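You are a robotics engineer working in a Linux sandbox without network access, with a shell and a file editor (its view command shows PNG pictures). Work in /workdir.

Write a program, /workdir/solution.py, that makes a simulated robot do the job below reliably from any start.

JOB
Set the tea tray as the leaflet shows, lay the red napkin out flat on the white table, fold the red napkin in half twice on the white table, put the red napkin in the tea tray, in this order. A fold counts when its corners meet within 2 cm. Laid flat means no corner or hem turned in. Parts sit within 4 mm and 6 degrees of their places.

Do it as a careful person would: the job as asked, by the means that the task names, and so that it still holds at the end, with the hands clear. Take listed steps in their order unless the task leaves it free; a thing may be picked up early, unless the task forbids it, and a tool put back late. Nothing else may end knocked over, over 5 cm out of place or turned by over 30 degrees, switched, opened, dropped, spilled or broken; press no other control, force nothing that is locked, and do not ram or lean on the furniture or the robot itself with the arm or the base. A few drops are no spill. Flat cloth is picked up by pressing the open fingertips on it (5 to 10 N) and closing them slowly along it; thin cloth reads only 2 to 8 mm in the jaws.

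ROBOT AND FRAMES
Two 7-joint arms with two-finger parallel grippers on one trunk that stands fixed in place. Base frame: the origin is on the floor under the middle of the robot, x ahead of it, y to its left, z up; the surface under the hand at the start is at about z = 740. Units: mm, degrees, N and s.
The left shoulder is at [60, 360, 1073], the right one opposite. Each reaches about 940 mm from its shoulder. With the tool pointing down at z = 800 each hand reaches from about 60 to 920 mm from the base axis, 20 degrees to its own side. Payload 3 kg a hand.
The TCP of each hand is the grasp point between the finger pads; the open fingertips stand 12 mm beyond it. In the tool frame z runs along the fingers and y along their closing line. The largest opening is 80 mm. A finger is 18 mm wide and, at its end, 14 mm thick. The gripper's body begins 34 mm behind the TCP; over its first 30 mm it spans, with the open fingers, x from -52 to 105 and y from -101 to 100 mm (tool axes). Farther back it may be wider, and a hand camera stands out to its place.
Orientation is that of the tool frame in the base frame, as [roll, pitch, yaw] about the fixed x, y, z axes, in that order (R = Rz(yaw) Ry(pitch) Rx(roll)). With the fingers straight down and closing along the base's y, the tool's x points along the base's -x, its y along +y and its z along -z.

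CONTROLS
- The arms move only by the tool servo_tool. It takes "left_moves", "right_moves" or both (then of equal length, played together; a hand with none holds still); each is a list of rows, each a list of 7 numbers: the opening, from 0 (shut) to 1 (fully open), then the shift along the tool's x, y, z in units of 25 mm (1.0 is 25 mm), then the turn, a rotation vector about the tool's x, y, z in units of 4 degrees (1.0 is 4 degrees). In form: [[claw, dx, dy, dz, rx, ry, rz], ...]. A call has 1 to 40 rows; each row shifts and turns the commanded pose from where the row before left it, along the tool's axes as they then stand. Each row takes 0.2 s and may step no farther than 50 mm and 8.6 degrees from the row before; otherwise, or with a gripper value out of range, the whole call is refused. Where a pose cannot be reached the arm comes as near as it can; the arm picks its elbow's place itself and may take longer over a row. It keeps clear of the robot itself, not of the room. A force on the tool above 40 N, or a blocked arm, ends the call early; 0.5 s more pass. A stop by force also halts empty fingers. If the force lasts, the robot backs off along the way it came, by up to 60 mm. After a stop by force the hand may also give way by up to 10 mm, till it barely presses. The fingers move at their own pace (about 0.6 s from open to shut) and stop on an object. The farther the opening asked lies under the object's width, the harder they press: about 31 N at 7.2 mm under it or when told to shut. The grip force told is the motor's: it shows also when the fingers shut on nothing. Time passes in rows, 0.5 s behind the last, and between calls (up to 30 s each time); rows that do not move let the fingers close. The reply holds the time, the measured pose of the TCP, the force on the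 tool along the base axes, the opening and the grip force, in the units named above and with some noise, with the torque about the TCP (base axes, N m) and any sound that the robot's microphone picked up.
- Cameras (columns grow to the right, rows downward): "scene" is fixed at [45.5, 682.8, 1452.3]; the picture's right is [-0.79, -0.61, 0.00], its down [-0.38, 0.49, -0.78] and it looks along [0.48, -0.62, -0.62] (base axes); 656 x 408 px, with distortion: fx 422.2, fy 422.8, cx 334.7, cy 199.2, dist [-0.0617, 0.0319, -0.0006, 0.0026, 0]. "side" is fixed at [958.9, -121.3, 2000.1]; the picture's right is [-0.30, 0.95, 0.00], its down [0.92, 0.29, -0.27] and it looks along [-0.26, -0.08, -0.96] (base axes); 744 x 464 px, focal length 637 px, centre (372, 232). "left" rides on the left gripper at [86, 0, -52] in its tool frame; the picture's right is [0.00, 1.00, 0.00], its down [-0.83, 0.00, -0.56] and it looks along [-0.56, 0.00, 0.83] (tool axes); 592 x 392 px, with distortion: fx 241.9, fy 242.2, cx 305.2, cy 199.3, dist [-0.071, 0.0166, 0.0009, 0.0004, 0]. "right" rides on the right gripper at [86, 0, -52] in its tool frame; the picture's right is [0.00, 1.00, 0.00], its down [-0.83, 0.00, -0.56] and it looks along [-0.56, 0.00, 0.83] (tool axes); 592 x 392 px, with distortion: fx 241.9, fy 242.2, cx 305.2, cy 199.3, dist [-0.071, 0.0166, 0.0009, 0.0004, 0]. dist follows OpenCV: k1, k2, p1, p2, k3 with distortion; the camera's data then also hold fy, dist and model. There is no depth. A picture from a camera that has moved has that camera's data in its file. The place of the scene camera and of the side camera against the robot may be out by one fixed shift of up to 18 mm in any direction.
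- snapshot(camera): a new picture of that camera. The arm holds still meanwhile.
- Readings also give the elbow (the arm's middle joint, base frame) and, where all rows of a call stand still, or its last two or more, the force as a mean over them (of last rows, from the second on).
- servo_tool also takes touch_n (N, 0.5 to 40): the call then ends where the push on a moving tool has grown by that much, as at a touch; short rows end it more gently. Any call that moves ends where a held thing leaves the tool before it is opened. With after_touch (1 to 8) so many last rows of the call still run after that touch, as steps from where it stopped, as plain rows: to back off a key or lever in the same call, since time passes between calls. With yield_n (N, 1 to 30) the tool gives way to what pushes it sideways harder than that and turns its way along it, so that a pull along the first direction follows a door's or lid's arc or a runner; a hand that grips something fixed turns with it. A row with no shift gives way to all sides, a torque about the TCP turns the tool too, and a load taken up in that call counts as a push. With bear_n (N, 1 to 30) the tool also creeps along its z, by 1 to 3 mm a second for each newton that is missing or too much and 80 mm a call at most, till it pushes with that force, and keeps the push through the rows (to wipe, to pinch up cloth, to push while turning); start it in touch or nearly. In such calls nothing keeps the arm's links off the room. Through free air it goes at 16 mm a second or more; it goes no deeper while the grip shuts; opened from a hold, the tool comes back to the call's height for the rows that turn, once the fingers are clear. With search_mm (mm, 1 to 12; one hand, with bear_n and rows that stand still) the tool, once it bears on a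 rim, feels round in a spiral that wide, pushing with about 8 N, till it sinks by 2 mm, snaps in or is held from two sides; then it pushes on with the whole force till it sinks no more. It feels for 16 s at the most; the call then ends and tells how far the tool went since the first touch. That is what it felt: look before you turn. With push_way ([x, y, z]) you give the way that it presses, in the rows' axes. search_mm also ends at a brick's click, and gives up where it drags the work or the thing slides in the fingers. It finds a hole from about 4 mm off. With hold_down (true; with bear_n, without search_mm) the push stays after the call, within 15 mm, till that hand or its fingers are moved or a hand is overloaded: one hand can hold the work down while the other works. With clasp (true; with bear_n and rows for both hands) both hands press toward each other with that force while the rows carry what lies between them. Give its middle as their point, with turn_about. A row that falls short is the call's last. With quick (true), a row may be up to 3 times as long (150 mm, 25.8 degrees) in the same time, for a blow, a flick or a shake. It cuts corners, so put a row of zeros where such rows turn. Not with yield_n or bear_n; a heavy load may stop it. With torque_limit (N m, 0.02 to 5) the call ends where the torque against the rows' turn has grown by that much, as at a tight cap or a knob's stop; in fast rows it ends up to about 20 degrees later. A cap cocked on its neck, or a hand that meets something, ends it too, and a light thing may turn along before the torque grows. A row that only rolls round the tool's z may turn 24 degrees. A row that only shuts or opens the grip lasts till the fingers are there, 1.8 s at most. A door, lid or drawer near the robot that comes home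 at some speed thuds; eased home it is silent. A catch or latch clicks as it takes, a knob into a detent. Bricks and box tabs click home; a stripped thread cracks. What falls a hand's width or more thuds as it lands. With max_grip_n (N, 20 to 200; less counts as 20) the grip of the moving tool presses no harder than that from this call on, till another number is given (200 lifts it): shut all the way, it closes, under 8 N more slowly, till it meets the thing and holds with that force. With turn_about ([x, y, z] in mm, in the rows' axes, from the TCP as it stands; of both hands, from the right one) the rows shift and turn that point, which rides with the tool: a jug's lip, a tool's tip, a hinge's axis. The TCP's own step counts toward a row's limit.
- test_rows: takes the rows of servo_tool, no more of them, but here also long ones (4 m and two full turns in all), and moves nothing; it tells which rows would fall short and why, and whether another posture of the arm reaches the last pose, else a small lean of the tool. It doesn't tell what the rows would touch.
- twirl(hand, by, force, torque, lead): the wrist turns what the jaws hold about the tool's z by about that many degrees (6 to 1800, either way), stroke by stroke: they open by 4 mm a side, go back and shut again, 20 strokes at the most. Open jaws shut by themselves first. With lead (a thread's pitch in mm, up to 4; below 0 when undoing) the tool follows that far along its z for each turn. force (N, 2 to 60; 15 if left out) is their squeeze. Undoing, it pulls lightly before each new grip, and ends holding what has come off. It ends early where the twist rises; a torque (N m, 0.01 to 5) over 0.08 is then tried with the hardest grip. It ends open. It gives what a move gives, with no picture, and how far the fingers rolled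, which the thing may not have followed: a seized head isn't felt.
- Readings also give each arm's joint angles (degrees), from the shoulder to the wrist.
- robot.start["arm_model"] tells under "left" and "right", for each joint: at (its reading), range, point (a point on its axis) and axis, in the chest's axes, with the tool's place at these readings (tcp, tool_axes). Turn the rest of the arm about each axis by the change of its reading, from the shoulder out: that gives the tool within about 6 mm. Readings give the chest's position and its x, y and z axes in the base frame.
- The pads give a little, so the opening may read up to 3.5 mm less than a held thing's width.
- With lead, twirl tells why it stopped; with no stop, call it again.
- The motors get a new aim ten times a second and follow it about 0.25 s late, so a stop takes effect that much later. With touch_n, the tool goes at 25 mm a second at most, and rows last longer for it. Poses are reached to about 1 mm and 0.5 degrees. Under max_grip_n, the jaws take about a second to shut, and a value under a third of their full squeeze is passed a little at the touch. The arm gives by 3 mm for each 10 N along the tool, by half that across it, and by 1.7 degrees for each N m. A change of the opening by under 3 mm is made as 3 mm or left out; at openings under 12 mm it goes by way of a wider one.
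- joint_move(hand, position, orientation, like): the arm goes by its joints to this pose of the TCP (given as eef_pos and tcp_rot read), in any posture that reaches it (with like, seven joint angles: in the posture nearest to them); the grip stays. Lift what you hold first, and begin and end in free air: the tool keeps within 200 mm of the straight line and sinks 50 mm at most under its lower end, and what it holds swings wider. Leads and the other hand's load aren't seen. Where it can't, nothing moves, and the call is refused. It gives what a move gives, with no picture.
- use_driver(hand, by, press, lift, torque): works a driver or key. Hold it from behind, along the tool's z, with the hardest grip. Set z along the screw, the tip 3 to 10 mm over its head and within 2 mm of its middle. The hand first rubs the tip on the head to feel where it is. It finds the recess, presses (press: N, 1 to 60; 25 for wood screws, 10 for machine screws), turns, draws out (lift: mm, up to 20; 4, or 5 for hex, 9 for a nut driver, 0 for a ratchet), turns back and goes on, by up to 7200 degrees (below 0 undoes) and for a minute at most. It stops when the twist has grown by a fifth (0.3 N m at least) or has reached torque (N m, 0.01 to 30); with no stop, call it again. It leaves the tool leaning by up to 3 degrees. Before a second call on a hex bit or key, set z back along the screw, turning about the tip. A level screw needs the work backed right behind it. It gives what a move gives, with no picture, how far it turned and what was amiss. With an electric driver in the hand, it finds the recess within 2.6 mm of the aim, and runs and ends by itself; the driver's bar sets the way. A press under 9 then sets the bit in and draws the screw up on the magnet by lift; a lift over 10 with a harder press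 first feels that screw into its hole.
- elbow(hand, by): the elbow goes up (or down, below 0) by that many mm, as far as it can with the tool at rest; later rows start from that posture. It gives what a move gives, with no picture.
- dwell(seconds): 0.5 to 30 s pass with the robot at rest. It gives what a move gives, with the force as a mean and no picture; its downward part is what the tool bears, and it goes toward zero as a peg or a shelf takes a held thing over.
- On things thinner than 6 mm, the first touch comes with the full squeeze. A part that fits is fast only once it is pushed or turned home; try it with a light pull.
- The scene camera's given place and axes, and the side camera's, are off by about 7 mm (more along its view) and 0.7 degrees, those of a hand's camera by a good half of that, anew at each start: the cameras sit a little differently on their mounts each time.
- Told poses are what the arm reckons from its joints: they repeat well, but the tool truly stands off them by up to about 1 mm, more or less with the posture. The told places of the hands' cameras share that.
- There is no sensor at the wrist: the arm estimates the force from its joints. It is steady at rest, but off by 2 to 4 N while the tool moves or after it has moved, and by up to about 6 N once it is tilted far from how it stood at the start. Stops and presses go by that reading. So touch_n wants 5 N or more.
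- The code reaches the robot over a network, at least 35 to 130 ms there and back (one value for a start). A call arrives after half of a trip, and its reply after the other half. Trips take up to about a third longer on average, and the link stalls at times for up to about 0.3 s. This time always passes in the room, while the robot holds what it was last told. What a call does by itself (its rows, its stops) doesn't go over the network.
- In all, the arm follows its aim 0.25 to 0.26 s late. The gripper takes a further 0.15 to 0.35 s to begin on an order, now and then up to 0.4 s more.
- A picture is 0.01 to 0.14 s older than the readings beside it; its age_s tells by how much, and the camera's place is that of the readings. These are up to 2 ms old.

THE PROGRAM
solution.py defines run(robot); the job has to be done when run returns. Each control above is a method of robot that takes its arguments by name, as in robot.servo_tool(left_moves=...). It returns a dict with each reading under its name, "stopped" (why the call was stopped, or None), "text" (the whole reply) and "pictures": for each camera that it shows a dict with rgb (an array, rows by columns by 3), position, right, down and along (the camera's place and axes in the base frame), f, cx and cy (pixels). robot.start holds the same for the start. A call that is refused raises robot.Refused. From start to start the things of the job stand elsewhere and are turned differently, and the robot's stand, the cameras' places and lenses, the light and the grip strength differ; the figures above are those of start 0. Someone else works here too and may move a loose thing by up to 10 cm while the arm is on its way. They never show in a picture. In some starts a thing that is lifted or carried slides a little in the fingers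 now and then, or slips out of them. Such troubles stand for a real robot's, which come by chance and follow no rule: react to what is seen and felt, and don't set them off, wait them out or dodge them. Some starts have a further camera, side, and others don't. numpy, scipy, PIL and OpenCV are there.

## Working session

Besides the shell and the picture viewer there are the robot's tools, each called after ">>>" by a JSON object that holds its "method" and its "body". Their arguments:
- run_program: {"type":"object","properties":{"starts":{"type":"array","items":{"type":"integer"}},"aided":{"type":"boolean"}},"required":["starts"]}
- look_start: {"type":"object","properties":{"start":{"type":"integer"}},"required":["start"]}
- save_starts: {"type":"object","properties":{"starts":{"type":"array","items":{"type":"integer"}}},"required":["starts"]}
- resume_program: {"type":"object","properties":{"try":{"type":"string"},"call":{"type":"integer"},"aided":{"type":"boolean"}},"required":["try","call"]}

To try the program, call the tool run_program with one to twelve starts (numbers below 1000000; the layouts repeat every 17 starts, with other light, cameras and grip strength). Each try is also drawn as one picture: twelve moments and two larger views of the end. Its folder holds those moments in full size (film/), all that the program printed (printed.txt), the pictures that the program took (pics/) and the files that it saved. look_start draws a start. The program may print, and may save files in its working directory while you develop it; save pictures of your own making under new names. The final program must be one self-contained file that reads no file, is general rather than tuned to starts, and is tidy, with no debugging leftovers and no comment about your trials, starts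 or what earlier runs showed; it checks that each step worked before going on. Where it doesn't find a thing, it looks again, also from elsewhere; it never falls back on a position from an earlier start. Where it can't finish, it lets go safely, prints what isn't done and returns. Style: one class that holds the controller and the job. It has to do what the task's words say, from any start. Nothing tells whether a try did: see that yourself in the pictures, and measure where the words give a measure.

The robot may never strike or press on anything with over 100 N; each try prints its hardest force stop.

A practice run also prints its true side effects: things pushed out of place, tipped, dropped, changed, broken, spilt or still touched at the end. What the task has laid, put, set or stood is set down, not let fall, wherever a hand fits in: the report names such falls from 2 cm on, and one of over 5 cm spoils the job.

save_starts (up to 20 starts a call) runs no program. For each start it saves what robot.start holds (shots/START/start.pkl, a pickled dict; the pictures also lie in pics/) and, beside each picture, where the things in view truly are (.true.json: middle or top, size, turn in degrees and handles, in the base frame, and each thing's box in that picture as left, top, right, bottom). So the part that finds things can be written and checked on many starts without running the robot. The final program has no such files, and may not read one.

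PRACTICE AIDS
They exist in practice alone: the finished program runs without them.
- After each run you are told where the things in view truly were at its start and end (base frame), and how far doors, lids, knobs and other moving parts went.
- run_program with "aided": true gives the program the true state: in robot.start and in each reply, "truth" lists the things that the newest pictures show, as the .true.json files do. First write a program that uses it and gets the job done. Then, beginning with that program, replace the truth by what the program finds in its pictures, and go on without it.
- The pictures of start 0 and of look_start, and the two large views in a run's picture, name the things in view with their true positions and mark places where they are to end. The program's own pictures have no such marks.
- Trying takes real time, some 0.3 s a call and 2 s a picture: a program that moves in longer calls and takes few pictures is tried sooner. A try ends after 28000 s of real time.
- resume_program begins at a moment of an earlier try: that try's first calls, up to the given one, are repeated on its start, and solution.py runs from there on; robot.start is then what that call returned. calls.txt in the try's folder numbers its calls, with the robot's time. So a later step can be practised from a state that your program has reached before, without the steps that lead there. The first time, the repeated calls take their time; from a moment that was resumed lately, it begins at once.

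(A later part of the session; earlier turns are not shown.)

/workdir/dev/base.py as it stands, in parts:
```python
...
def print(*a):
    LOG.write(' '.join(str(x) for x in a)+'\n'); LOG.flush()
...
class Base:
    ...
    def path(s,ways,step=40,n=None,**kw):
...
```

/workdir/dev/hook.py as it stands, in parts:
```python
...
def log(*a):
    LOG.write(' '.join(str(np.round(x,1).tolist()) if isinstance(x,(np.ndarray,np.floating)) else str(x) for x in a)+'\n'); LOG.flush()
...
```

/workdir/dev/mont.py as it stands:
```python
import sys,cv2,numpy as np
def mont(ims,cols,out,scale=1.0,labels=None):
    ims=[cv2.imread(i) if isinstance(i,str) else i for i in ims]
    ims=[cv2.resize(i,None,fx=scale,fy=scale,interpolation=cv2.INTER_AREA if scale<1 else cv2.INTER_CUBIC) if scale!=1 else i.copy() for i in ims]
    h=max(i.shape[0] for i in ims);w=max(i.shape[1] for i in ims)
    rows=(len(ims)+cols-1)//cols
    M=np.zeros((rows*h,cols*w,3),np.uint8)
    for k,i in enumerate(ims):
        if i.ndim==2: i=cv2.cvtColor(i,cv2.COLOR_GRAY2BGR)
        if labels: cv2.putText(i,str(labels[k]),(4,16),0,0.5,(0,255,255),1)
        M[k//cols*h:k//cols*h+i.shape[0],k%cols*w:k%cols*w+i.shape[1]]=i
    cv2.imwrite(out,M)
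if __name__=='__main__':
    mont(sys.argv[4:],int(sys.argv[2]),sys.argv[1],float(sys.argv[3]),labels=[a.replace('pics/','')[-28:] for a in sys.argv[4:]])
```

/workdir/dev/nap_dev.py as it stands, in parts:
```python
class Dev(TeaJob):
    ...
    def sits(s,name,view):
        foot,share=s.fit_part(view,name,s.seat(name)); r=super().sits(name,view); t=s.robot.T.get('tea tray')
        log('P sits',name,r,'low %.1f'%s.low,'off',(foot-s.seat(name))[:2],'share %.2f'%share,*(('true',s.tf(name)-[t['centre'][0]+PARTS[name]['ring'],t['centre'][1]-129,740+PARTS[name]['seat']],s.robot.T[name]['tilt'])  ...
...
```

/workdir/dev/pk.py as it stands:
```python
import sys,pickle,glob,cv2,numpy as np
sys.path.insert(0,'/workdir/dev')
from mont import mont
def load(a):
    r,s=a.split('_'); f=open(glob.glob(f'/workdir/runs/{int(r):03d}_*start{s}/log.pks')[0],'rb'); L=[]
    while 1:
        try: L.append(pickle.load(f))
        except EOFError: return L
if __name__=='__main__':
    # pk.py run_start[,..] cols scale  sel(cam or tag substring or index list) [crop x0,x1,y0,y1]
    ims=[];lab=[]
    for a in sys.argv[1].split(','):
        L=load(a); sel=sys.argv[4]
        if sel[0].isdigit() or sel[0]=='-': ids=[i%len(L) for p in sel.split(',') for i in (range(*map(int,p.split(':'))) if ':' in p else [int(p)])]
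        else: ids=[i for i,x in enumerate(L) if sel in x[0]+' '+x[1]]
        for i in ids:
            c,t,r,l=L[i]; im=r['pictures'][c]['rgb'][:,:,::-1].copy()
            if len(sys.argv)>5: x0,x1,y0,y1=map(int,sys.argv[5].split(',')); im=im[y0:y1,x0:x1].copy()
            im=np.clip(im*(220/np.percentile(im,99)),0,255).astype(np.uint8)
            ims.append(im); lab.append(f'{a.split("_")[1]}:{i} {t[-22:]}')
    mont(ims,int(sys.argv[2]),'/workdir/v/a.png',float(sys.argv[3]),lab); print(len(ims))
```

>>> {"method": "run_program", "body": {"starts": [34,35,36,37,38,39,40,41,42,43,44,45], "aided": true}}

```text
start 34: the program ran to its end; ended at 448 s after 213 calls; force stops 0; side effects: none; picture: runs/050_start34/film.png
truly, at the start (base frame, mm): tea glass middle [531.0, 29.0, 784.0], turned -82.0 degrees; tea infuser middle [610.0, -426.0, 776.0], turned -148.0 degrees; sugar pot middle [525.0, -298.0, 768.0], turned -134.0 degrees; sugar pot lid middle [522.0, -54.0, 756.0], turned 75.0 degrees; milk jug middle [496.0, -150.0, 774.0], turned 91.0 degrees; red napkin middle [694.0, 279.0, 744.0], its own corners [[735.0, 251.0, 741.0], [798.0, 460.0, 741.0], [663.0, 246.0, 741.0], [583.0, 105.0, 741.0]], 70% lying open; white table top [775.0, -67.0, 740.0], turned 90.0 degrees; tea tray top [725.0, -112.0, 747.0], turned -90.0 degrees; tea tray middle [725.0, -160.0, 750.0], turned -90.0 degrees
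truly, at the end (base frame, mm): tea glass middle [811.0, -290.0, 791.0], turned -81.0 degrees; tea infuser middle [812.0, -289.0, 811.0], turned -149.0 degrees; sugar pot middle [725.0, -289.0, 775.0], turned -133.0 degrees; sugar pot lid middle [724.0, -289.0, 811.0], turned 165.0 degrees; milk jug middle [638.0, -289.0, 781.0], turned 91.0 degrees; red napkin middle [719.0, -112.0, 750.0], its own corners [[796.0, -33.0, 749.0], [797.0, -37.0, 749.0], [791.0, -41.0, 753.0], [792.0, -40.0, 748.0]], 26% lying open; white table top [775.0, -67.0, 740.0], turned 90.0 degrees; tea tray top [725.0, -112.0, 747.0], turned -90.0 degrees; pizza box right lid wing middle [541.0, 709.0, 741.0], turned to 0.0 degrees (shut 90.0, open 0.0); pizza box right back ear middle [531.0, 840.0, 741.0], turned to 0.0 degrees (shut 90.0, open 0.0); pizza box lid flap middle [658.0, 590.0, 741.0], turned to 0.0 degrees (shut 90.0, open 0.0); pizza box lid middle [658.0, 712.0, 741.0], turned to 0.0 degrees (shut 90.0, open 0.0)
truly, parts that move: pizza box right lid wing turns from 90 (shut) to 0 (open) degrees: 0 at the start, 0 to 0 on the way, 0 at the end; pizza box right back ear turns from 90 (shut) to 0 (open) degrees: 0 at the start, 0 to 0 on the way, 0 at the end; pizza box lid flap turns from 90 (shut) to 0 (open) degrees: 0 at the start, 0 to 0 on the way, 0 at the end; pizza box lid turns from 90 (shut) to 0 (open) degrees: 0 at the start, 0 to 0 on the way, 0 at the end; pizza box left lid wing turns from 90 (shut) to 0 (open) degrees: 0 at the start, 0 to 0 on the way, 0 at the end; pizza box back wall turns from 90 (shut) to 0 (open) degrees: -0 at the start, -0 to -0 on the way, -0 at the end; pizza box left back ear turns from 90 (shut) to 0 (open) degrees: 0 at the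 start, 0 to 0 on the way, 0 at the end

start 35: the program ran to its end; ended at 425 s after 205 calls; force stops 0; side effects: none; picture: runs/050_start35/film.png
truly, at the start (base frame, mm): tea glass middle [505.0, -33.0, 784.0], turned 56.0 degrees; tea infuser middle [534.0, -444.0, 776.0], turned 124.0 degrees; sugar pot middle [532.0, -573.0, 768.0], turned -118.0 degrees; sugar pot lid middle [513.0, -275.0, 756.0], turned -137.0 degrees; milk jug middle [499.0, -177.0, 774.0], turned 156.0 degrees; red napkin middle [755.0, 161.0, 744.0], its own corners [[794.0, 128.0, 741.0], [869.0, 336.0, 741.0], [722.0, 130.0, 741.0], [634.0, -7.0, 741.0]], 71% lying open; white table top [775.0, -167.0, 740.0], turned 90.0 degrees; tea tray top [725.0, -212.0, 747.0], turned -90.0 degrees; tea tray middle [725.0, -260.0, 750.0], turned -90.0 degrees
truly, at the end (base frame, mm): tea glass middle [813.0, -388.0, 791.0], turned 56.0 degrees; tea infuser middle [813.0, -389.0, 811.0], turned 124.0 degrees; sugar pot middle [725.0, -389.0, 775.0], turned -118.0 degrees; sugar pot lid middle [724.0, -389.0, 811.0], turned 148.0 degrees; milk jug middle [640.0, -389.0, 781.0], turned 155.0 degrees; red napkin middle [720.0, -213.0, 756.0], its own corners [[716.0, -131.0, 748.0], [798.0, -178.0, 772.0], [789.0, -158.0, 793.0], [702.0, -145.0, 747.0]], 24% lying open; white table top [775.0, -167.0, 740.0], turned 90.0 degrees; tea tray top [725.0, -212.0, 747.0], turned -90.0 degrees; pizza box right lid wing middle [540.0, 609.0, 741.0], turned to 0.0 degrees (shut 90.0, open 0.0); pizza box right back ear middle [531.0, 740.0, 741.0], turned to 0.0 degrees (shut 90.0, open 0.0); pizza box right side middle [530.0, 872.0, 741.0], turned to 0.0 degrees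 (shut 90.0, open 0.0); pizza box lid middle [658.0, 613.0, 741.0], turned to 0.0 degrees (shut 90.0, open 0.0); pizza box back wall middle [658.0, 740.0, 741.0], turned to -0.0 degrees (shut 90.0, open 0.0); pizza box lid flap middle [658.0, 490.0, 741.0], turned to 0.0 degrees (shut 90.0, open 0.0)
truly, parts that move: pizza box right lid wing turns from 90 (shut) to 0 (open) degrees: 0 at the start, 0 to 0 on the way, 0 at the end; pizza box right back ear turns from 90 (shut) to 0 (open) degrees: 0 at the start, 0 to 0 on the way, 0 at the end; pizza box right side turns from 90 (shut) to 0 (open) degrees: 0 at the start, 0 to 0 on the way, 0 at the end; pizza box lid turns from 90 (shut) to 0 (open) degrees: 0 at the start, 0 to 0 on the way, 0 at the end; pizza box back wall turns from 90 (shut) to 0 (open) degrees: -0 at the start, -0 to -0 on the way, -0 at the end; pizza box lid flap turns from 90 (shut) to 0 (open) degrees: 0 at the start, 0 to 0 on the way, 0 at the end; pizza box left lid wing turns from 90 (shut) to 0 (open) degrees: 0 at the start, 0 to 0 on the way, 0 at the end

start 36: the program ran to its end; ended at 437 s after 217 calls; force stops 0; side effects: none; picture: runs/050_start36/film.png
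truly, at the start (base frame, mm): tea glass middle [459.0, -109.0, 784.0], turned 72.0 degrees; tea infuser middle [479.0, -539.0, 776.0], turned -97.0 degrees; sugar pot middle [464.0, -427.0, 768.0], turned -91.0 degrees; sugar pot lid middle [456.0, -192.0, 756.0], turned 86.0 degrees; milk jug middle [457.0, -340.0, 774.0], turned -67.0 degrees; red napkin middle [684.0, 133.0, 744.0], its own corners [[712.0, 90.0, 741.0], [844.0, 268.0, 741.0], [643.0, 113.0, 741.0], [520.0, 7.0, 741.0]], 71% lying open; white table top [725.0, -217.0, 740.0], turned 90.0 degrees; tea tray top [675.0, -262.0, 747.0], turned -90.0 degrees; tea tray middle [675.0, -310.0, 750.0], turned -90.0 degrees
truly, at the end (base frame, mm): tea glass middle [761.0, -439.0, 791.0], turned 73.0 degrees; tea infuser middle [761.0, -440.0, 811.0], turned -97.0 degrees; sugar pot middle [674.0, -439.0, 775.0], turned -136.0 degrees; sugar pot lid middle [674.0, -439.0, 811.0], turned 104.0 degrees; milk jug middle [588.0, -439.0, 781.0], turned -67.0 degrees; red napkin middle [673.0, -259.0, 750.0], its own corners [[755.0, -176.0, 749.0], [742.0, -183.0, 750.0], [738.0, -191.0, 759.0], [744.0, -179.0, 748.0]], 28% lying open; white table top [725.0, -217.0, 740.0], turned 90.0 degrees; tea tray top [675.0, -262.0, 747.0], turned -90.0 degrees; pizza box right back ear middle [481.0, 690.0, 741.0], turned to 0.0 degrees (shut 90.0, open 0.0); pizza box right lid wing middle [491.0, 559.0, 741.0], turned to 0.0 degrees (shut 90.0, open 0.0); pizza box right side middle [481.0, 822.0, 741.0], turned to 0.0 degrees (shut 90.0, open 0.0); pizza box back wall middle [608.0, 689.0, 741.0], turned to -0.0 degrees (shut 90.0, open 0.0); pizza box lid middle [608.0, 562.0, 741.0], turned to 0.0 degrees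 (shut 90.0, open 0.0); pizza box middle [608.0, 822.0, 741.0], turned 180.0 degrees; pizza box lid flap middle [608.0, 440.0, 741.0], turned to 0.0 degrees (shut 90.0, open 0.0); tea tray middle [675.0, -310.0, 750.0], turned -90.0 degrees
truly, parts that move: pizza box right back ear turns from 90 (shut) to 0 (open) degrees: 0 at the start, 0 to 0 on the way, 0 at the end; pizza box right lid wing turns from 90 (shut) to 0 (open) degrees: 0 at the start, 0 to 0 on the way, 0 at the end; pizza box right side turns from 90 (shut) to 0 (open) degrees: 0 at the start, 0 to 0 on the way, 0 at the end; pizza box back wall turns from 90 (shut) to 0 (open) degrees: -0 at the start, -0 to -0 on the way, -0 at the end; pizza box lid turns from 90 (shut) to 0 (open) degrees: 0 at the start, 0 to 0 on the way, 0 at the end; pizza box lid flap turns from 90 (shut) to 0 (open) degrees: 0 at the start, 0 to 0 on the way, 0 at the end; pizza box left lid wing turns from 90 (shut) to 0 (open) degrees: 0 at the start, 0 to 0 on the way, 0 at the end

start 37: the program ran to its end; ended at 413 s after 201 calls; force stops 0; side effects: none; picture: runs/050_start37/film.png
truly, at the start (base frame, mm): tea glass middle [481.0, -27.0, 784.0], turned -146.0 degrees; tea infuser middle [570.0, -508.0, 776.0], turned 27.0 degrees; sugar pot middle [539.0, -332.0, 768.0], turned 103.0 degrees; sugar pot lid middle [539.0, -120.0, 756.0], turned -78.0 degrees; milk jug middle [511.0, -244.0, 774.0], turned 112.0 degrees; red napkin middle [669.0, 195.0, 744.0], its own corners [[701.0, 156.0, 741.0], [819.0, 341.0, 741.0], [630.0, 172.0, 741.0], [514.0, 59.0, 741.0]], 71% lying open; white table top [775.0, -167.0, 740.0], turned 90.0 degrees; tea tray top [725.0, -212.0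, 747.0], turned -90.0 degrees; tea tray middle [725.0, -260.0, 750.0], turned -90.0 degrees; pizza box lid flap middle [658.0, 490.0, 741.0], turned to 0.0 degrees (shut 90.0, open 0.0)
truly, at the end (base frame, mm): tea glass middle [813.0, -388.0, 791.0], turned -146.0 degrees; tea infuser middle [813.0, -388.0, 811.0], turned 30.0 degrees; sugar pot middle [724.0, -388.0, 775.0], turned 44.0 degrees; sugar pot lid middle [724.0, -388.0, 811.0], turned -16.0 degrees; milk jug middle [639.0, -389.0, 781.0], turned 112.0 degrees; red napkin middle [720.0, -205.0, 750.0], its own corners [[798.0, -126.0, 749.0], [807.0, -138.0, 749.0], [803.0, -152.0, 752.0], [789.0, -129.0, 748.0]], 27% lying open; white table top [775.0, -167.0, 740.0], turned 90.0 degrees; tea tray top [725.0, -212.0, 747.0], turned -90.0 degrees; pizza box right lid wing middle [540.0, 609.0, 741.0], turned to 0.0 degrees (shut 90.0, open 0.0); pizza box lid middle [658.0, 613.0, 741.0], turned to 0.0 degrees (shut 90.0, open 0.0); pizza box back wall middle [658.0, 740.0, 741.0], turned to -0.0 degrees (shut 90.0, open 0.0); pizza box lid flap middle [658.0, 490.0, 741.0], turned to 0.0 degrees (shut 90.0, open 0.0)
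truly, parts that move: pizza box lid flap turns from 90 (shut) to 0 (open) degrees: 0 at the start, 0 to 0 on the way, 0 at the end; pizza box right lid wing turns from 90 (shut) to 0 (open) degrees: 0 at the start, 0 to 0 on the way, 0 at the end; pizza box lid turns from 90 (shut) to 0 (open) degrees: 0 at the start, 0 to 0 on the way, 0 at the end; pizza box back wall turns from 90 (shut) to 0 (open) degrees: -0 at the start, -0 to -0 on the way, -0 at the end; pizza box left lid wing turns from 90 (shut) to 0 (open) degrees: 0 at the start, 0 to 0 on the way, 0 at the end; pizza box left back ear turns from 90 (shut) to 0 (open) degrees: 0 at the start, 0 to 0 on the way, 0 at the end

start 38: the program ran to its end; ended at 469 s after 219 calls; force stops 0; side effects: none; picture: runs/050_start38/film.png
truly, at the start (base frame, mm): tea glass middle [372.0, -89.0, 784.0], turned 69.0 degrees; tea infuser middle [379.0, -534.0, 776.0], turned -179.0 degrees; sugar pot middle [490.0, -608.0, 768.0], turned -135.0 degrees; sugar pot lid middle [388.0, -200.0, 756.0], turned 163.0 degrees; milk jug middle [329.0, -315.0, 774.0], turned 27.0 degrees; red napkin middle [588.0, 85.0, 744.0], its own corners [[623.0, 48.0, 741.0], [724.0, 243.0, 741.0], [551.0, 58.0, 741.0], [447.0, -65.0, 741.0]], 70% lying open; white table top [625.0, -217.0, 740.0], turned 90.0 degrees; tea tray top [575.0, -262.0, 747.0], turned -90.0 degrees; tea tray middle [575.0, -310.0, 750.0], turned -90.0 degrees; leaflet middle [846.0, -321.0, 873.0], turned -89.0 degrees
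truly, at the end (base frame, mm): tea glass middle [662.0, -438.0, 791.0], turned 69.0 degrees; tea infuser middle [663.0, -437.0, 811.0], turned -180.0 degrees; sugar pot middle [575.0, -438.0, 775.0], turned -135.0 degrees; sugar pot lid middle [574.0, -438.0, 811.0], turned -123.0 degrees; milk jug middle [489.0, -438.0, 781.0], turned 26.0 degrees; red napkin middle [571.0, -256.0, 751.0], its own corners [[653.0, -177.0, 749.0], [642.0, -182.0, 750.0], [636.0, -187.0, 756.0], [646.0, -180.0, 748.0]], 27% lying open; white table top [625.0, -217.0, 740.0], turned 90.0 degrees; tea tray top [575.0, -262.0, 747.0], turned -90.0 degrees; pizza box right lid wing middle [390.0, 559.0, 741.0], turned to 0.0 degrees (shut 90.0, open 0.0); pizza box back wall middle [508.0, 690.0, 741.0], turned to -0.0 degrees (shut 90.0, open 0.0); pizza box lid middle [508.0, 563.0, 741.0], turned to 0.0 degrees (shut 90.0, open 0.0); tea tray middle [575.0, -310.0, 750.0], turned -90.0 degrees; pizza box lid flap middle [508.0, 440.0, 741.0], turned to 0.0 degrees (shut 90.0, open 0.0); pizza box left back ear middle [635.0, 690.0, 741.0], turned to 0.0 degrees (shut 90.0, open 0.0); pizza box left lid wing middle [625.0, 559.0, 741.0], turned to 0.0 degrees (shut 90.0, open 0.0); pizza box left side middle [635.0, 822.0, 741.0], turned to 0.0 degrees (shut 90.0, open 0.0)
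truly, parts that move: pizza box right lid wing turns from 90 (shut) to 0 (open) degrees: 0 at the start, 0 to 0 on the way, 0 at the end; pizza box back wall turns from 90 (shut) to 0 (open) degrees: -0 at the start, -0 to -0 on the way, -0 at the end; pizza box lid turns from 90 (shut) to 0 (open) degrees: 0 at the start, 0 to 0 on the way, 0 at the end; pizza box lid flap turns from 90 (shut) to 0 (open) degrees: 0 at the start, 0 to 0 on the way, 0 at the end; pizza box left lid wing turns from 90 (shut) to 0 (open) degrees: 0 at the start, 0 to 0 on the way, 0 at the end; pizza box left back ear turns from 90 (shut) to 0 (open) degrees: 0 at the start, 0 to 0 on the way, 0 at the end; pizza box left side turns from 90 (shut) to 0 (open) degrees: 0 at the start, 0 to 0 on the way, 0 at the end

start 39: the program ran to its end; ended at 415 s after 205 calls; force stops 0; side effects: none; picture: runs/050_start39/film.png
truly, at the start (base frame, mm): tea glass middle [466.0, -47.0, 784.0], turned -137.0 degrees; tea infuser middle [492.0, -502.0, 776.0], turned -153.0 degrees; sugar pot middle [471.0, -365.0, 768.0], turned -169.0 degrees; sugar pot lid middle [452.0, -154.0, 756.0], turned -41.0 degrees; milk jug middle [461.0, -252.0, 774.0], turned 153.0 degrees; red napkin middle [624.0, 192.0, 744.0], its own corners [[663.0, 162.0, 741.0], [733.0, 370.0, 741.0], [591.0, 160.0, 741.0], [507.0, 21.0, 741.0]], 71% lying open; white table top [725.0, -167.0, 740.0], turned 90.0 degrees; tea tray top [675.0, -212.0, 747.0], turned -90.0 degrees; tea tray middle [675.0, -260.0, 750.0], turned -90.0 degrees
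truly, at the end (base frame, mm): tea glass middle [762.0, -390.0, 791.0], turned -137.0 degrees; tea infuser middle [762.0, -389.0, 811.0], turned -149.0 degrees; sugar pot middle [675.0, -390.0, 775.0], turned 147.0 degrees; sugar pot lid middle [675.0, -390.0, 811.0], turned 34.0 degrees; milk jug middle [589.0, -389.0, 781.0], turned 153.0 degrees; red napkin middle [674.0, -213.0, 750.0], its own corners [[756.0, -130.0, 748.0], [747.0, -142.0, 749.0], [742.0, -145.0, 754.0], [697.0, -183.0, 747.0]], 27% lying open; white table top [725.0, -167.0, 740.0], turned 90.0 degrees; tea tray top [675.0, -212.0, 747.0], turned -90.0 degrees; pizza box right lid wing middle [491.0, 609.0, 741.0], turned to 0.0 degrees (shut 90.0, open 0.0); pizza box lid middle [608.0, 612.0, 741.0], turned to 0.0 degrees (shut 90.0, open 0.0); pizza box back wall middle [608.0, 739.0, 741.0], turned to -0.0 degrees (shut 90.0, open 0.0); pizza box lid flap middle [608.0, 490.0, 741.0], turned to 0.0 degrees (shut 90.0, open 0.0)
truly, parts that move: pizza box right lid wing turns from 90 (shut) to 0 (open) degrees: 0 at the start, 0 to 0 on the way, 0 at the end; pizza box lid turns from 90 (shut) to 0 (open) degrees: 0 at the start, 0 to 0 on the way, 0 at the end; pizza box lid flap turns from 90 (shut) to 0 (open) degrees: 0 at the start, 0 to 0 on the way, 0 at the end; pizza box right back ear turns from 90 (shut) to 0 (open) degrees: 0 at the start, 0 to 0 on the way, 0 at the end; pizza box right side turns from 90 (shut) to 0 (open) degrees: 0 at the start, 0 to 0 on the way, 0 at the end; pizza box left lid wing turns from 90 (shut) to 0 (open) degrees: 0 at the start, 0 to 0 on the way, 0 at the end; pizza box left back ear turns from 90 (shut) to 0 (open) degrees: 0 at the start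, 0 to 0 on the way, 0 at the end; pizza box back wall turns from 90 (shut) to 0 (open) degrees: -0 at the start, -0 to -0 on the way, -0 at the end

start 40: the program ran to its end; ended at 418 s after 201 calls; force stops 0; side effects: none; picture: runs/050_start40/film.png
truly, at the start (base frame, mm): tea glass middle [416.0, 10.0, 784.0], turned 124.0 degrees; tea infuser middle [437.0, -465.0, 776.0], turned 53.0 degrees; sugar pot middle [417.0, -356.0, 768.0], turned 29.0 degrees; sugar pot lid middle [424.0, -104.0, 756.0], turned 105.0 degrees; milk jug middle [437.0, -193.0, 774.0], turned 101.0 degrees; red napkin middle [546.0, 214.0, 744.0], its own corners [[584.0, 180.0, 741.0], [671.0, 381.0, 741.0], [512.0, 185.0, 741.0], [416.0, 53.0, 741.0]], 70% lying open; white table top [675.0, -117.0, 740.0], turned 90.0 degrees; tea tray top [625.0, -162.0, 747.0], turned -90.0 degrees; tea tray middle [625.0, -210.0, 750.0], turned -90.0 degrees; leaflet middle [891.0, -250.0, 873.0], turned -87.0 degrees
truly, at the end (base frame, mm): tea glass middle [712.0, -338.0, 791.0], turned 124.0 degrees; tea infuser middle [712.0, -338.0, 811.0], turned 53.0 degrees; sugar pot middle [625.0, -339.0, 775.0], turned 29.0 degrees; sugar pot lid middle [626.0, -338.0, 811.0], turned 180.0 degrees; milk jug middle [538.0, -339.0, 781.0], turned 101.0 degrees; red napkin middle [609.0, -156.0, 756.0], its own corners [[707.0, -83.0, 748.0], [605.0, -92.0, 761.0], [595.0, -85.0, 767.0], [664.0, -146.0, 748.0]], 24% lying open; white table top [675.0, -117.0, 740.0], turned 90.0 degrees; tea tray top [625.0, -162.0, 747.0], turned -90.0 degrees; pizza box right lid wing middle [440.0, 659.0, 741.0], turned to 0.0 degrees (shut 90.0, open 0.0); pizza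 box lid middle [558.0, 663.0, 741.0], turned to 0.0 degrees (shut 90.0, open 0.0); pizza box lid flap middle [558.0, 540.0, 741.0], turned to 0.0 degrees (shut 90.0, open 0.0); pizza box back wall middle [558.0, 790.0, 741.0], turned to -0.0 degrees (shut 90.0, open 0.0); pizza box left lid wing middle [675.0, 659.0, 741.0], turned to 0.0 degrees (shut 90.0, open 0.0)
truly, parts that move: pizza box right lid wing turns from 90 (shut) to 0 (open) degrees: 0 at the start, 0 to 0 on the way, 0 at the end; pizza box lid turns from 90 (shut) to 0 (open) degrees: 0 at the start, 0 to 0 on the way, 0 at the end; pizza box lid flap turns from 90 (shut) to 0 (open) degrees: 0 at the start, 0 to 0 on the way, 0 at the end; pizza box back wall turns from 90 (shut) to 0 (open) degrees: -0 at the start, -0 to -0 on the way, -0 at the end; pizza box left lid wing turns from 90 (shut) to 0 (open) degrees: 0 at the start, 0 to 0 on the way, 0 at the end

start 41: the program ran to its end; ended at 466 s after 225 calls; force stops 0; side effects: none; picture: runs/050_start41/film.png
truly, at the start (base frame, mm): tea glass middle [322.0, 116.0, 784.0], turned -125.0 degrees; tea infuser middle [422.0, -413.0, 776.0], turned 170.0 degrees; sugar pot middle [341.0, -216.0, 768.0], turned 89.0 degrees; sugar pot lid middle [290.0, 19.0, 756.0], turned -133.0 degrees; milk jug middle [325.0, -80.0, 774.0], turned 97.0 degrees; red napkin middle [443.0, 328.0, 744.0], its own corners [[479.0, 292.0, 741.0], [579.0, 486.0, 741.0], [406.0, 302.0, 741.0], [301.0, 178.0, 741.0]], 70% lying open; white table top [575.0, -17.0, 740.0], turned 90.0 degrees; tea tray top [525.0, -62.0, 747.0], turned -90.0 degrees; tea tray middle [525.0, -110.0, 750.0], turned -90.0 degrees; leaflet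 middle [782.0, -232.0, 873.0], turned -88.0 degrees
truly, at the end (base frame, mm): tea glass middle [612.0, -239.0, 791.0], turned -126.0 degrees; tea infuser middle [611.0, -239.0, 811.0], turned 174.0 degrees; sugar pot middle [524.0, -240.0, 775.0], turned -1.0 degrees; sugar pot lid middle [524.0, -240.0, 811.0], turned -87.0 degrees; milk jug middle [439.0, -239.0, 781.0], turned 97.0 degrees; red napkin middle [520.0, -58.0, 751.0], its own corners [[607.0, 17.0, 748.0], [590.0, 15.0, 756.0], [583.0, 7.0, 768.0], [547.0, -20.0, 748.0]], 28% lying open; white table top [575.0, -17.0, 740.0], turned 90.0 degrees; tea tray top [525.0, -62.0, 747.0], turned -90.0 degrees; pizza box lid flap middle [458.0, 640.0, 741.0], turned to 0.0 degrees (shut 90.0, open 0.0); pizza box right lid wing middle [341.0, 759.0, 741.0], turned to 0.0 degrees (shut 90.0, open 0.0); pizza box lid middle [458.0, 762.0, 741.0], turned to 0.0 degrees (shut 90.0, open 0.0); pizza box left lid wing middle [575.0, 759.0, 741.0], turned to 0.0 degrees (shut 90.0, open 0.0); pizza box back wall middle [458.0, 889.0, 741.0], turned to -0.0 degrees (shut 90.0, open 0.0); pizza box left back ear middle [585.0, 890.0, 741.0], turned to 0.0 degrees (shut 90.0, open 0.0)
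truly, parts that move: pizza box lid flap turns from 90 (shut) to 0 (open) degrees: 0 at the start, 0 to 0 on the way, 0 at the end; pizza box right lid wing turns from 90 (shut) to 0 (open) degrees: 0 at the start, 0 to 0 on the way, 0 at the end; pizza box lid turns from 90 (shut) to 0 (open) degrees: 0 at the start, 0 to 0 on the way, 0 at the end; pizza box left lid wing turns from 90 (shut) to 0 (open) degrees: 0 at the start, 0 to 0 on the way, 0 at the end; pizza box back wall turns from 90 (shut) to 0 (open) degrees: -0 at the start, -0 to -0 on the way, -0 at the end; pizza box right back ear turns from 90 (shut) to 0 (open) degrees: 0 at the start, 0 to 0 on the way, 0 at the end; pizza box left back ear turns from 90 (shut) to 0 (open) degrees: 0 at the start, 0 to 0 on the way, 0 at the end

start 42: the program ran to its end; ended at 454 s after 215 calls; force stops 0; side effects: none; picture: runs/050_start42/film.png
truly, at the start (base frame, mm): tea glass middle [434.0, -35.0, 784.0], turned 114.0 degrees; tea infuser middle [467.0, -451.0, 776.0], turned 146.0 degrees; sugar pot middle [435.0, -319.0, 768.0], turned 94.0 degrees; sugar pot lid middle [401.0, -123.0, 756.0], turned 78.0 degrees; milk jug middle [443.0, -208.0, 774.0], turned -90.0 degrees; red napkin middle [637.0, 171.0, 744.0], its own corners [[671.0, 133.0, 741.0], [777.0, 326.0, 741.0], [600.0, 146.0, 741.0], [492.0, 25.0, 741.0]], 70% lying open; white table top [675.0, -117.0, 740.0], turned 90.0 degrees; tea tray top [625.0, -162.0, 747.0], turned -90.0 degrees; tea tray middle [625.0, -210.0, 750.0], turned -90.0 degrees; leaflet middle [892.0, -188.0, 873.0], turned -89.0 degrees
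truly, at the end (base frame, mm): tea glass middle [711.0, -339.0, 791.0], turned 114.0 degrees; tea infuser middle [711.0, -340.0, 811.0], turned 147.0 degrees; sugar pot middle [626.0, -340.0, 775.0], turned 96.0 degrees; sugar pot lid middle [624.0, -340.0, 815.0], turned 121.0 degrees; milk jug middle [538.0, -340.0, 781.0], turned -90.0 degrees; red napkin middle [621.0, -160.0, 751.0], its own corners [[706.0, -84.0, 748.0], [694.0, -85.0, 750.0], [689.0, -91.0, 758.0], [695.0, -86.0, 748.0]], 27% lying open; white table top [675.0, -117.0, 740.0], turned 90.0 degrees; tea tray top [625.0, -162.0, 747.0], turned -90.0 degrees; pizza box right lid wing middle [440.0, 659.0, 741.0], turned to 0.0 degrees (shut 90.0, open 0.0); pizza box right back ear middle [431.0, 790.0, 741.0], turned to 0.0 degrees (shut 90.0, open 0.0); pizza box lid middle [558.0, 663.0, 741.0], turned to 0.0 degrees (shut 90.0, open 0.0); pizza box lid flap middle [558.0, 540.0, 741.0], turned to 0.0 degrees (shut 90.0, open 0.0); pizza box back wall middle [558.0, 790.0, 741.0], turned to -0.0 degrees (shut 90.0, open 0.0); pizza box left lid wing middle [675.0, 659.0, 741.0], turned to 0.0 degrees (shut 90.0, open 0.0); pizza box right side middle [430.0, 922.0, 741.0], turned to 0.0 degrees (shut 90.0, open 0.0)
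truly, parts that move: pizza box right lid wing turns from 90 (shut) to 0 (open) degrees: 0 at the start, 0 to 0 on the way, 0 at the end; pizza box right back ear turns from 90 (shut) to 0 (open) degrees: 0 at the start, 0 to 0 on the way, 0 at the end; pizza box lid turns from 90 (shut) to 0 (open) degrees: 0 at the start, 0 to 0 on the way, 0 at the end; pizza box lid flap turns from 90 (shut) to 0 (open) degrees: 0 at the start, 0 to 0 on the way, 0 at the end; pizza box back wall turns from 90 (shut) to 0 (open) degrees: -0 at the start, -0 to -0 on the way, -0 at the end; pizza box right side turns from 90 (shut) to 0 (open) degrees: 0 at the start, 0 to 0 on the way, 0 at the end; pizza box left lid wing turns from 90 (shut) to 0 (open) degrees: 0 at the start, 0 to 0 on the way, 0 at the end; pizza box left back ear turns from 90 (shut) to 0 (open) degrees: 0 at the start, 0 to 0 on the way, 0 at the end

start 43: the program ran to its end; ended at 436 s after 213 calls; force stops 0; side effects: none; picture: runs/050_start43/film.png
truly, at the start (base frame, mm): tea glass middle [511.0, -114.0, 784.0], turned -93.0 degrees; tea infuser middle [504.0, -400.0, 776.0], turned 177.0 degrees; sugar pot middle [654.0, -578.0, 768.0], turned -51.0 degrees; sugar pot lid middle [539.0, -194.0, 756.0], turned 80.0 degrees; milk jug middle [540.0, -300.0, 774.0], turned 167.0 degrees; red napkin middle [666.0, 147.0, 744.0], its own corners [[705.0, 116.0, 741.0], [780.0, 322.0, 741.0], [633.0, 117.0, 741.0], [545.0, -21.0, 741.0]], 70% lying open; white table top [775.0, -217.0, 740.0], turned 90.0 degrees; tea tray top [725.0, -262.0, 747.0], turned -90.0 degrees; tea tray middle [725.0, -310.0, 750.0], turned -90.0 degrees; pizza box lid flap middle [658.0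, 440.0, 741.0], turned to 0.0 degrees (shut 90.0, open 0.0)
truly, at the end (base frame, mm): tea glass middle [812.0, -439.0, 791.0], turned -92.0 degrees; tea infuser middle [813.0, -439.0, 811.0], turned 178.0 degrees; sugar pot middle [725.0, -439.0, 775.0], turned -51.0 degrees; sugar pot lid middle [724.0, -440.0, 811.0], turned 141.0 degrees; milk jug middle [638.0, -439.0, 781.0], turned 167.0 degrees; red napkin middle [720.0, -261.0, 754.0], its own corners [[807.0, -185.0, 755.0], [793.0, -192.0, 752.0], [787.0, -195.0, 758.0], [704.0, -212.0, 747.0]], 26% lying open; white table top [775.0, -217.0, 740.0], turned 90.0 degrees; tea tray top [725.0, -262.0, 747.0], turned -90.0 degrees; pizza box right back ear middle [531.0, 690.0, 741.0], turned to 0.0 degrees (shut 90.0, open 0.0); pizza box right lid wing middle [540.0, 559.0, 741.0], turned to 0.0 degrees (shut 90.0, open 0.0); pizza box right side middle [531.0, 822.0, 741.0], turned to 0.0 degrees (shut 90.0, open 0.0); pizza box back wall middle [658.0, 690.0, 741.0], turned to -0.0 degrees (shut 90.0, open 0.0); pizza box lid middle [658.0, 563.0, 741.0], turned to 0.0 degrees (shut 90.0, open 0.0)
truly, parts that move: pizza box lid flap turns from 90 (shut) to 0 (open) degrees: 0 at the start, 0 to 0 on the way, 0 at the end; pizza box right back ear turns from 90 (shut) to 0 (open) degrees: 0 at the start, 0 to 0 on the way, 0 at the end; pizza box right lid wing turns from 90 (shut) to 0 (open) degrees: 0 at the start, 0 to 0 on the way, 0 at the end; pizza box right side turns from 90 (shut) to 0 (open) degrees: 0 at the start, 0 to 0 on the way, 0 at the end; pizza box back wall turns from 90 (shut) to 0 (open) degrees: -0 at the start, -0 to -0 on the way, -0 at the end; pizza box lid turns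 from 90 (shut) to 0 (open) degrees: 0 at the start, 0 to 0 on the way, 0 at the end; pizza box left lid wing turns from 90 (shut) to 0 (open) degrees: 0 at the start, 0 to 0 on the way, 0 at the end

start 44: the program ran to its end; ended at 415 s after 197 calls; force stops 0; side effects: none; picture: runs/050_start44/film.png
truly, at the start (base frame, mm): tea glass middle [419.0, 82.0, 784.0], turned -104.0 degrees; tea infuser middle [539.0, -453.0, 776.0], turned 56.0 degrees; sugar pot middle [481.0, -341.0, 768.0], turned 2.0 degrees; sugar pot lid middle [477.0, -37.0, 756.0], turned 53.0 degrees; milk jug middle [488.0, -256.0, 774.0], turned -174.0 degrees; red napkin middle [611.0, 226.0, 744.0], its own corners [[643.0, 189.0, 741.0], [757.0, 375.0, 741.0], [572.0, 202.0, 741.0], [460.0, 85.0, 741.0]], 72% lying open; white table top [725.0, -117.0, 740.0], turned 90.0 degrees; tea tray top [675.0, -162.0, 747.0], turned -90.0 degrees; tea tray middle [675.0, -210.0, 750.0], turned -90.0 degrees
truly, at the end (base frame, mm): tea glass middle [761.0, -339.0, 791.0], turned -104.0 degrees; tea infuser middle [762.0, -339.0, 811.0], turned 56.0 degrees; sugar pot middle [675.0, -339.0, 775.0], turned -43.0 degrees; sugar pot lid middle [675.0, -339.0, 811.0], turned 54.0 degrees; milk jug middle [588.0, -339.0, 781.0], turned -175.0 degrees; red napkin middle [672.0, -163.0, 751.0], its own corners [[750.0, -80.0, 748.0], [755.0, -94.0, 749.0], [749.0, -97.0, 750.0], [693.0, -133.0, 748.0]], 27% lying open; white table top [725.0, -117.0, 740.0], turned 90.0 degrees; tea tray top [675.0, -162.0, 747.0], turned -90.0 degrees; pizza box right lid wing middle [490.0, 659.0, 741.0], turned to 0.0 degrees (shut 90.0, open 0.0); pizza box lid middle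 [608.0, 663.0, 741.0], turned to 0.0 degrees (shut 90.0, open 0.0); pizza box lid flap middle [608.0, 540.0, 741.0], turned to 0.0 degrees (shut 90.0, open 0.0); pizza box back wall middle [608.0, 790.0, 741.0], turned to -0.0 degrees (shut 90.0, open 0.0)
truly, parts that move: pizza box right lid wing turns from 90 (shut) to 0 (open) degrees: 0 at the start, 0 to 0 on the way, 0 at the end; pizza box lid turns from 90 (shut) to 0 (open) degrees: 0 at the start, 0 to 0 on the way, 0 at the end; pizza box lid flap turns from 90 (shut) to 0 (open) degrees: 0 at the start, 0 to 0 on the way, 0 at the end; pizza box back wall turns from 90 (shut) to 0 (open) degrees: -0 at the start, -0 to -0 on the way, -0 at the end; pizza box left lid wing turns from 90 (shut) to 0 (open) degrees: 0 at the start, 0 to 0 on the way, 0 at the end

start 45: the program ran to its end; ended at 444 s after 216 calls; force stops 0; side effects: none; picture: runs/050_start45/film.png
truly, at the start (base frame, mm): tea glass middle [480.0, 73.0, 784.0], turned 149.0 degrees; tea infuser middle [482.0, -365.0, 776.0], turned 76.0 degrees; sugar pot middle [462.0, -239.0, 768.0], turned 86.0 degrees; sugar pot lid middle [483.0, -22.0, 756.0], turned 60.0 degrees; milk jug middle [468.0, -133.0, 774.0], turned -178.0 degrees; red napkin middle [622.0, 289.0, 744.0], its own corners [[662.0, 258.0, 741.0], [736.0, 464.0, 741.0], [589.0, 257.0, 741.0], [503.0, 120.0, 741.0]], 71% lying open; white table top [725.0, -67.0, 740.0], turned 90.0 degrees; tea tray top [675.0, -112.0, 747.0], turned -90.0 degrees; tea tray middle [675.0, -160.0, 750.0], turned -90.0 degrees
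truly, at the end (base frame, mm): tea glass middle [762.0, -290.0, 791.0], turned 155.0 degrees; tea infuser middle [762.0, -290.0, 811.0], turned 76.0 degrees; sugar pot middle [674.0, -289.0, 775.0], turned 56.0 degrees; sugar pot lid middle [675.0, -289.0, 811.0], turned 136.0 degrees; milk jug middle [589.0, -289.0, 781.0], turned -176.0 degrees; red napkin middle [645.0, -148.0, 758.0], its own corners [[760.0, -40.0, 760.0], [727.0, -43.0, 750.0], [707.0, -163.0, 750.0], [554.0, -65.0, 772.0]], 34% lying open; white table top [725.0, -67.0, 740.0], turned 90.0 degrees; tea tray top [675.0, -112.0, 747.0], turned -90.0 degrees; pizza box right lid wing middle [490.0, 709.0, 741.0], turned to 0.0 degrees (shut 90.0, open 0.0); pizza box right back ear middle [481.0, 840.0, 741.0], turned to 0.0 degrees (shut 90.0, open 0.0); pizza box lid flap middle [608.0, 590.0, 741.0], turned to 0.0 degrees (shut 90.0, open 0.0); pizza box lid middle [608.0, 713.0, 741.0], turned to 0.0 degrees (shut 90.0, open 0.0); pizza box back wall middle [608.0, 840.0, 741.0], turned to -0.0 degrees (shut 90.0, open 0.0)
truly, parts that move: pizza box right lid wing turns from 90 (shut) to 0 (open) degrees: 0 at the start, 0 to 0 on the way, 0 at the end; pizza box right back ear turns from 90 (shut) to 0 (open) degrees: 0 at the start, 0 to 0 on the way, 0 at the end; pizza box lid flap turns from 90 (shut) to 0 (open) degrees: 0 at the start, 0 to 0 on the way, 0 at the end; pizza box lid turns from 90 (shut) to 0 (open) degrees: 0 at the start, 0 to 0 on the way, 0 at the end; pizza box back wall turns from 90 (shut) to 0 (open) degrees: -0 at the start, -0 to -0 on the way, -0 at the end; pizza box left lid wing turns from 90 (shut) to 0 (open) degrees: 0 at the start, 0 to 0 on the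 way, 0 at the end; pizza box left back ear turns from 90 (shut) to 0 (open) degrees: 0 at the start, 0 to 0 on the way, 0 at the end
```

```bash
cd /workdir; cat > dev/st.py <<'E'
import sys,glob,re
for d in sorted(glob.glob(f'/workdir/runs/{int(sys.argv[1]):03d}_*')):
    out=[];last=None;L=[l for l in open(d+'/log.txt') if re.match(r'(S|N|F2|P) ',l)]
    print(d[-7:], [l.strip()[2:30] for l in L if re.search('FAILED|ASIDE|SEARCH|sits.*False',l)])
    i=[k for k,l in enumerate(L) if l.startswith('S flat')]
    if not i: continue
    L=L[i[0]:]
    def f(l): return re.sub(r'.*size (\S+ \S+) gap (\d+).*\] ?(\(.*) top (\d+).* max (\d+)',r'\1 g\2 \3 t\4 m\5',l.strip())
    for k,l in enumerate(L):
        if l.startswith('S fold1'): print('  f1',l.split()[2],f(L[k+1]))
        if l.startswith('S edge') and len(sys.argv)>2: print('  ed',l.split()[2:4],f(L[k-1]))
        if l.startswith('S fold2'): print('  f2',l.split()[2],f(L[k-1]),L[k-2][3:24])
    print('  end',f(L[-1]))
E
python3 dev/st.py 50
```

```text
start34 []
  f1 160 [160. 323.] g8 (-3,-311,2) (0,0,2) (-5,6,1) (-13,-307,1) t755 m317
  f2 186 [166. 162.] g9 (-2,1,2) (0,0,2) (-5,-4,9) (-5,-8,1) t760 m10 drawn 20.9 depth 34.5
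  end [167. 166.] g7 (-1,4,9) (0,0,9) (-6,-4,13) (-5,-3,8) t762 m10
start35 []
  f1 146 [160. 320.] g8 (-3,-312,3) (0,0,2) (-5,9,1) (-9,-307,1) t754 m321
  f2 172 [165. 162.] g7 (-4,9,2) (0,0,2) (-5,-6,9) (-9,3,1) t761 m17 drawn 17.9 depth 31.7
  end [170. 171.] g27 (-82,47,8) (0,0,32) (-9,20,53) (-96,33,7) t793 m105
start36 ['TAKE FAILED sugar pot lid']
  f1 164 [160. 319.] g9 (-21,-311,2) (0,0,2) (-4,8,1) (-28,-305,1) t756 m319
  f2 192 [159. 165.] g8 (10,6,2) (0,0,3) (-5,-2,14) (5,0,1) t761 m21 drawn 21.0 depth 35.8
  end [168. 167.] g10 (13,7,9) (0,0,10) (-4,-8,19) (2,4,8) t768 m25
start37 []
  f1 148 [160. 323.] g8 (-4,-311,2) (0,0,2) (-3,7,1) (-11,-306,1) t754 m318
  f2 174 [160. 166.] g10 (-9,9,2) (0,0,2) (-2,-12,5) (-13,2,1) t760 m22 drawn 18.0 depth 32.9
  end [165. 173.] g12 (-9,12,9) (0,0,9) (-4,-14,12) (-18,9,8) t764 m27
start38 ['ASIDE milk jug']
  f1 166 [159. 320.] g8 (-9,-311,2) (0,0,2) (-5,6,1) (-15,-306,1) t756 m317
  f2 194 [158. 164.] g7 (10,6,2) (0,0,3) (-6,-5,11) (5,1,1) t761 m21 drawn 22.5 depth 37.0
  end [164. 167.] g8 (11,5,9) (0,0,10) (-6,-5,16) (4,2,8) t771 m21
start39 ['SEARCH tea infuser']
  f1 152 [160. 318.] g9 (4,-312,1) (0,0,2) (-7,8,1) (-2,-306,1) t756 m320
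  f2 180 [161. 166.] g8 (8,6,2) (0,0,3) (-5,-4,10) (2,0,1) t759 m18 drawn 21.0 depth 35.4
  end [164. 172.] g10 (9,12,8) (0,0,9) (-5,-3,14) (-50,-41,7) t769 m79
start40 []
  f1 148 [159. 327.] g17 (-11,-312,1) (0,0,2) (-5,-5,1) (-45,-317,2) t763 m320
  f2 176 [165. 160.] g18 (97,32,1) (0,0,16) (-6,7,5) (105,-4,2) t780 m112 drawn 18.0 depth 32.3
  end [169. 161.] g29 (102,9,8) (0,0,21) (-10,7,27) (59,-54,8) t783 m114
start41 []
  f1 172 [160. 320.] g9 (-24,-309,2) (0,0,2) (-4,8,1) (-30,-303,1) t756 m318
  f2 200 [160. 164.] g8 (15,4,2) (0,0,3) (-7,-3,14) (9,-2,1) t759 m26 drawn 24.0 depth 38.5
  end [166. 167.] g8 (17,2,8) (0,0,16) (-7,-8,28) (-43,-35,8) t768 m70
start42 []
  f1 162 [159. 322.] g9 (-4,-314,1) (0,0,2) (-6,8,1) (-11,-303,1) t756 m322
  f2 190 [160. 164.] g9 (12,3,1) (0,0,3) (-6,-4,17) (2,-3,1) t763 m25 drawn 20.8 depth 35.7
  end [166. 167.] g7 (12,1,8) (0,0,10) (-5,-6,18) (1,-1,8) t768 m21
start43 ['SEARCH tea infuser']
  f1 160 [159. 321.] g9 (-3,-309,2) (0,0,2) (-5,9,1) (-7,-303,1) t756 m318
  f2 186 [160. 165.] g10 (14,4,2) (0,0,3) (-8,-3,16) (8,1,1) t760 m27 drawn 22.3 depth 37.3
  end [168. 168.] g16 (14,7,15) (0,0,12) (-6,-3,18) (-89,-20,7) t768 m107
start44 []
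  f1 144 [160. 321.] g9 (-14,-310,2) (0,0,2) (-4,10,1) (-20,-305,1) t755 m320
  f2 170 [170. 162.] g9 (-3,3,2) (0,0,2) (-5,-1,6) (-7,-2,1) t763 m7 drawn 24.0 depth 37.8
  end [166. 171.] g9 (-5,14,8) (0,0,9) (-6,-3,10) (-62,-39,8) t761 m78
start45 ['CARRY FAILED tea glass']
  f1 163 [174. 322.] g15 (4,-313,1) (0,0,1) (-24,-10,1) (-36,-281,1) t760 m313
  f2 189 [182. 175.] g16 (32,8,1) (0,0,2) (-27,-19,9) (7,-35,1) t780 m65 drawn 13.5 depth 28.1
  end [224. 225.] g64 (33,3,20) (0,0,10) (-20,-120,10) (-173,-22,32) t789 m208
```

```bash
cd /workdir; cat > dev/f2.py <<'E'
import sys,glob,numpy as np
sys.path.insert(0,'/workdir/dev')
from pk import load
for d in sorted(glob.glob(f'/workdir/runs/{int(sys.argv[1]):03d}_*')):
    st=d.split('start')[1]; L=load(f'{sys.argv[1]}_{st}')
    ii=[i for i,x in enumerate(L) if x[1].startswith('second_fold')]
    if not ii: continue
    i=ii[0]
    def C(k): return np.array([t for t in L[k][2]['truth'] if t['name']=='red napkin'][0]['own_corners'])
    F=[l for l in open(d+'/log.txt') if l.startswith('F2')][0]
    g=eval(F.split('goal')[1].split('ends')[0]); e=eval(F.split('ends')[1].strip().replace('] [','],['))
    A,B,E=C(i-1),C(i),C(i+1); x0=e[1][0]
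    print(st,L[i][0][0],F[3:24],'near',round(e[0][0]-x0),'goal',round(g[0]-x0),'| before',(A[:,0]-x0).round(),'mid',(B[:,0]-x0).round(),'end',(E[:,0]-x0).round(),'y',(A[:,1]-g[1]).round(),(E[:,1]-g[1]).round())
E
python3 dev/f2.py 50 | sed 's/\.\([] ]\)/\1/g; s/  */ /g'; python3 dev/pk.py 50_34,50_36,50_37,50_41,50_43,50_44 3 0.8 second_fold
```

```text
34 l drawn 20.9 depth 34.5 near -310 goal -61 | before [ 5 -303 -307 2] mid [ -17 -190 -180 -20] end [-15 -13 -18 -18] y [72 70 66 64] [70 68 64 60]
35 l drawn 17.9 depth 31.7 near -310 goal -56 | before [ 6 -302 -308 1] mid [ -14 -189 -181 -19] end [-11 -7 -12 -16] y [79 78 73 73] [82 73 67 76]
36 r drawn 21.0 depth 35.8 near -312 goal -63 | before [ 5 -302 -308 0] mid [ -16 -178 -181 -21] end [-16 -26 -31 -21] y [79 77 73 73] [78 72 70 72]
37 l drawn 18.0 depth 32.9 near -312 goal -57 | before [ 7 -301 -305 3] mid [ -12 -184 -187 -17] end [ -6 3 1 -10] y [76 78 74 70] [76 66 54 68]
38 r drawn 22.5 depth 37.0 near -312 goal -65 | before [ 4 -302 -306 -0] mid [ -18 -162 -176 -22] end [-18 -28 -34 -22] y [81 79 74 75] [78 72 67 73]
39 r drawn 21.0 depth 35.4 near -312 goal -62 | before [ 5 -301 -306 -1] mid [ -15 -184 -184 -21] end [-15 -23 -28 -21] y [78 82 76 73] [78 72 68 72]
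40 r drawn 18.0 depth 32.3 near -309 goal -56 | before [ -0 -308 -303 9] mid [ -18 -188 -184 -10] end [ -4 -101 -107 4] y [79 77 72 42] [76 44 51 40]
41 r drawn 24.0 depth 38.5 near -314 goal -68 | before [ 2 -304 -310 -3] mid [ -19 -182 -185 -25] end [-19 -34 -41 -25] y [79 75 71 73] [78 74 71 72]
42 r drawn 20.8 depth 35.7 near -315 goal -63 | before [ 5 -305 -310 -5] mid [ -15 -178 -183 -25] end [-15 -27 -33 -25] y [79 80 74 73] [77 74 70 71]
43 l drawn 22.3 depth 37.3 near -312 goal -66 | before [ 4 -303 -308 -1] mid [ -16 -187 -186 -22] end [-16 -30 -38 -22] y [79 81 76 76] [78 74 71 75]
44 l drawn 24.0 depth 37.8 near -311 goal -68 | before [ 3 -304 -311 -2] mid [ -22 -200 -187 -26] end [-22 -19 -24 -26] y [79 80 76 74] [78 75 74 73]
45 l drawn 13.5 depth 28.1 near -305 goal -48 | before [ 11 -298 -288 -15] mid [ -1 -170 -155 -26] end [ 20 -12 -39 -5] y [82 81 56 37] [81 73 54 38]
6
```

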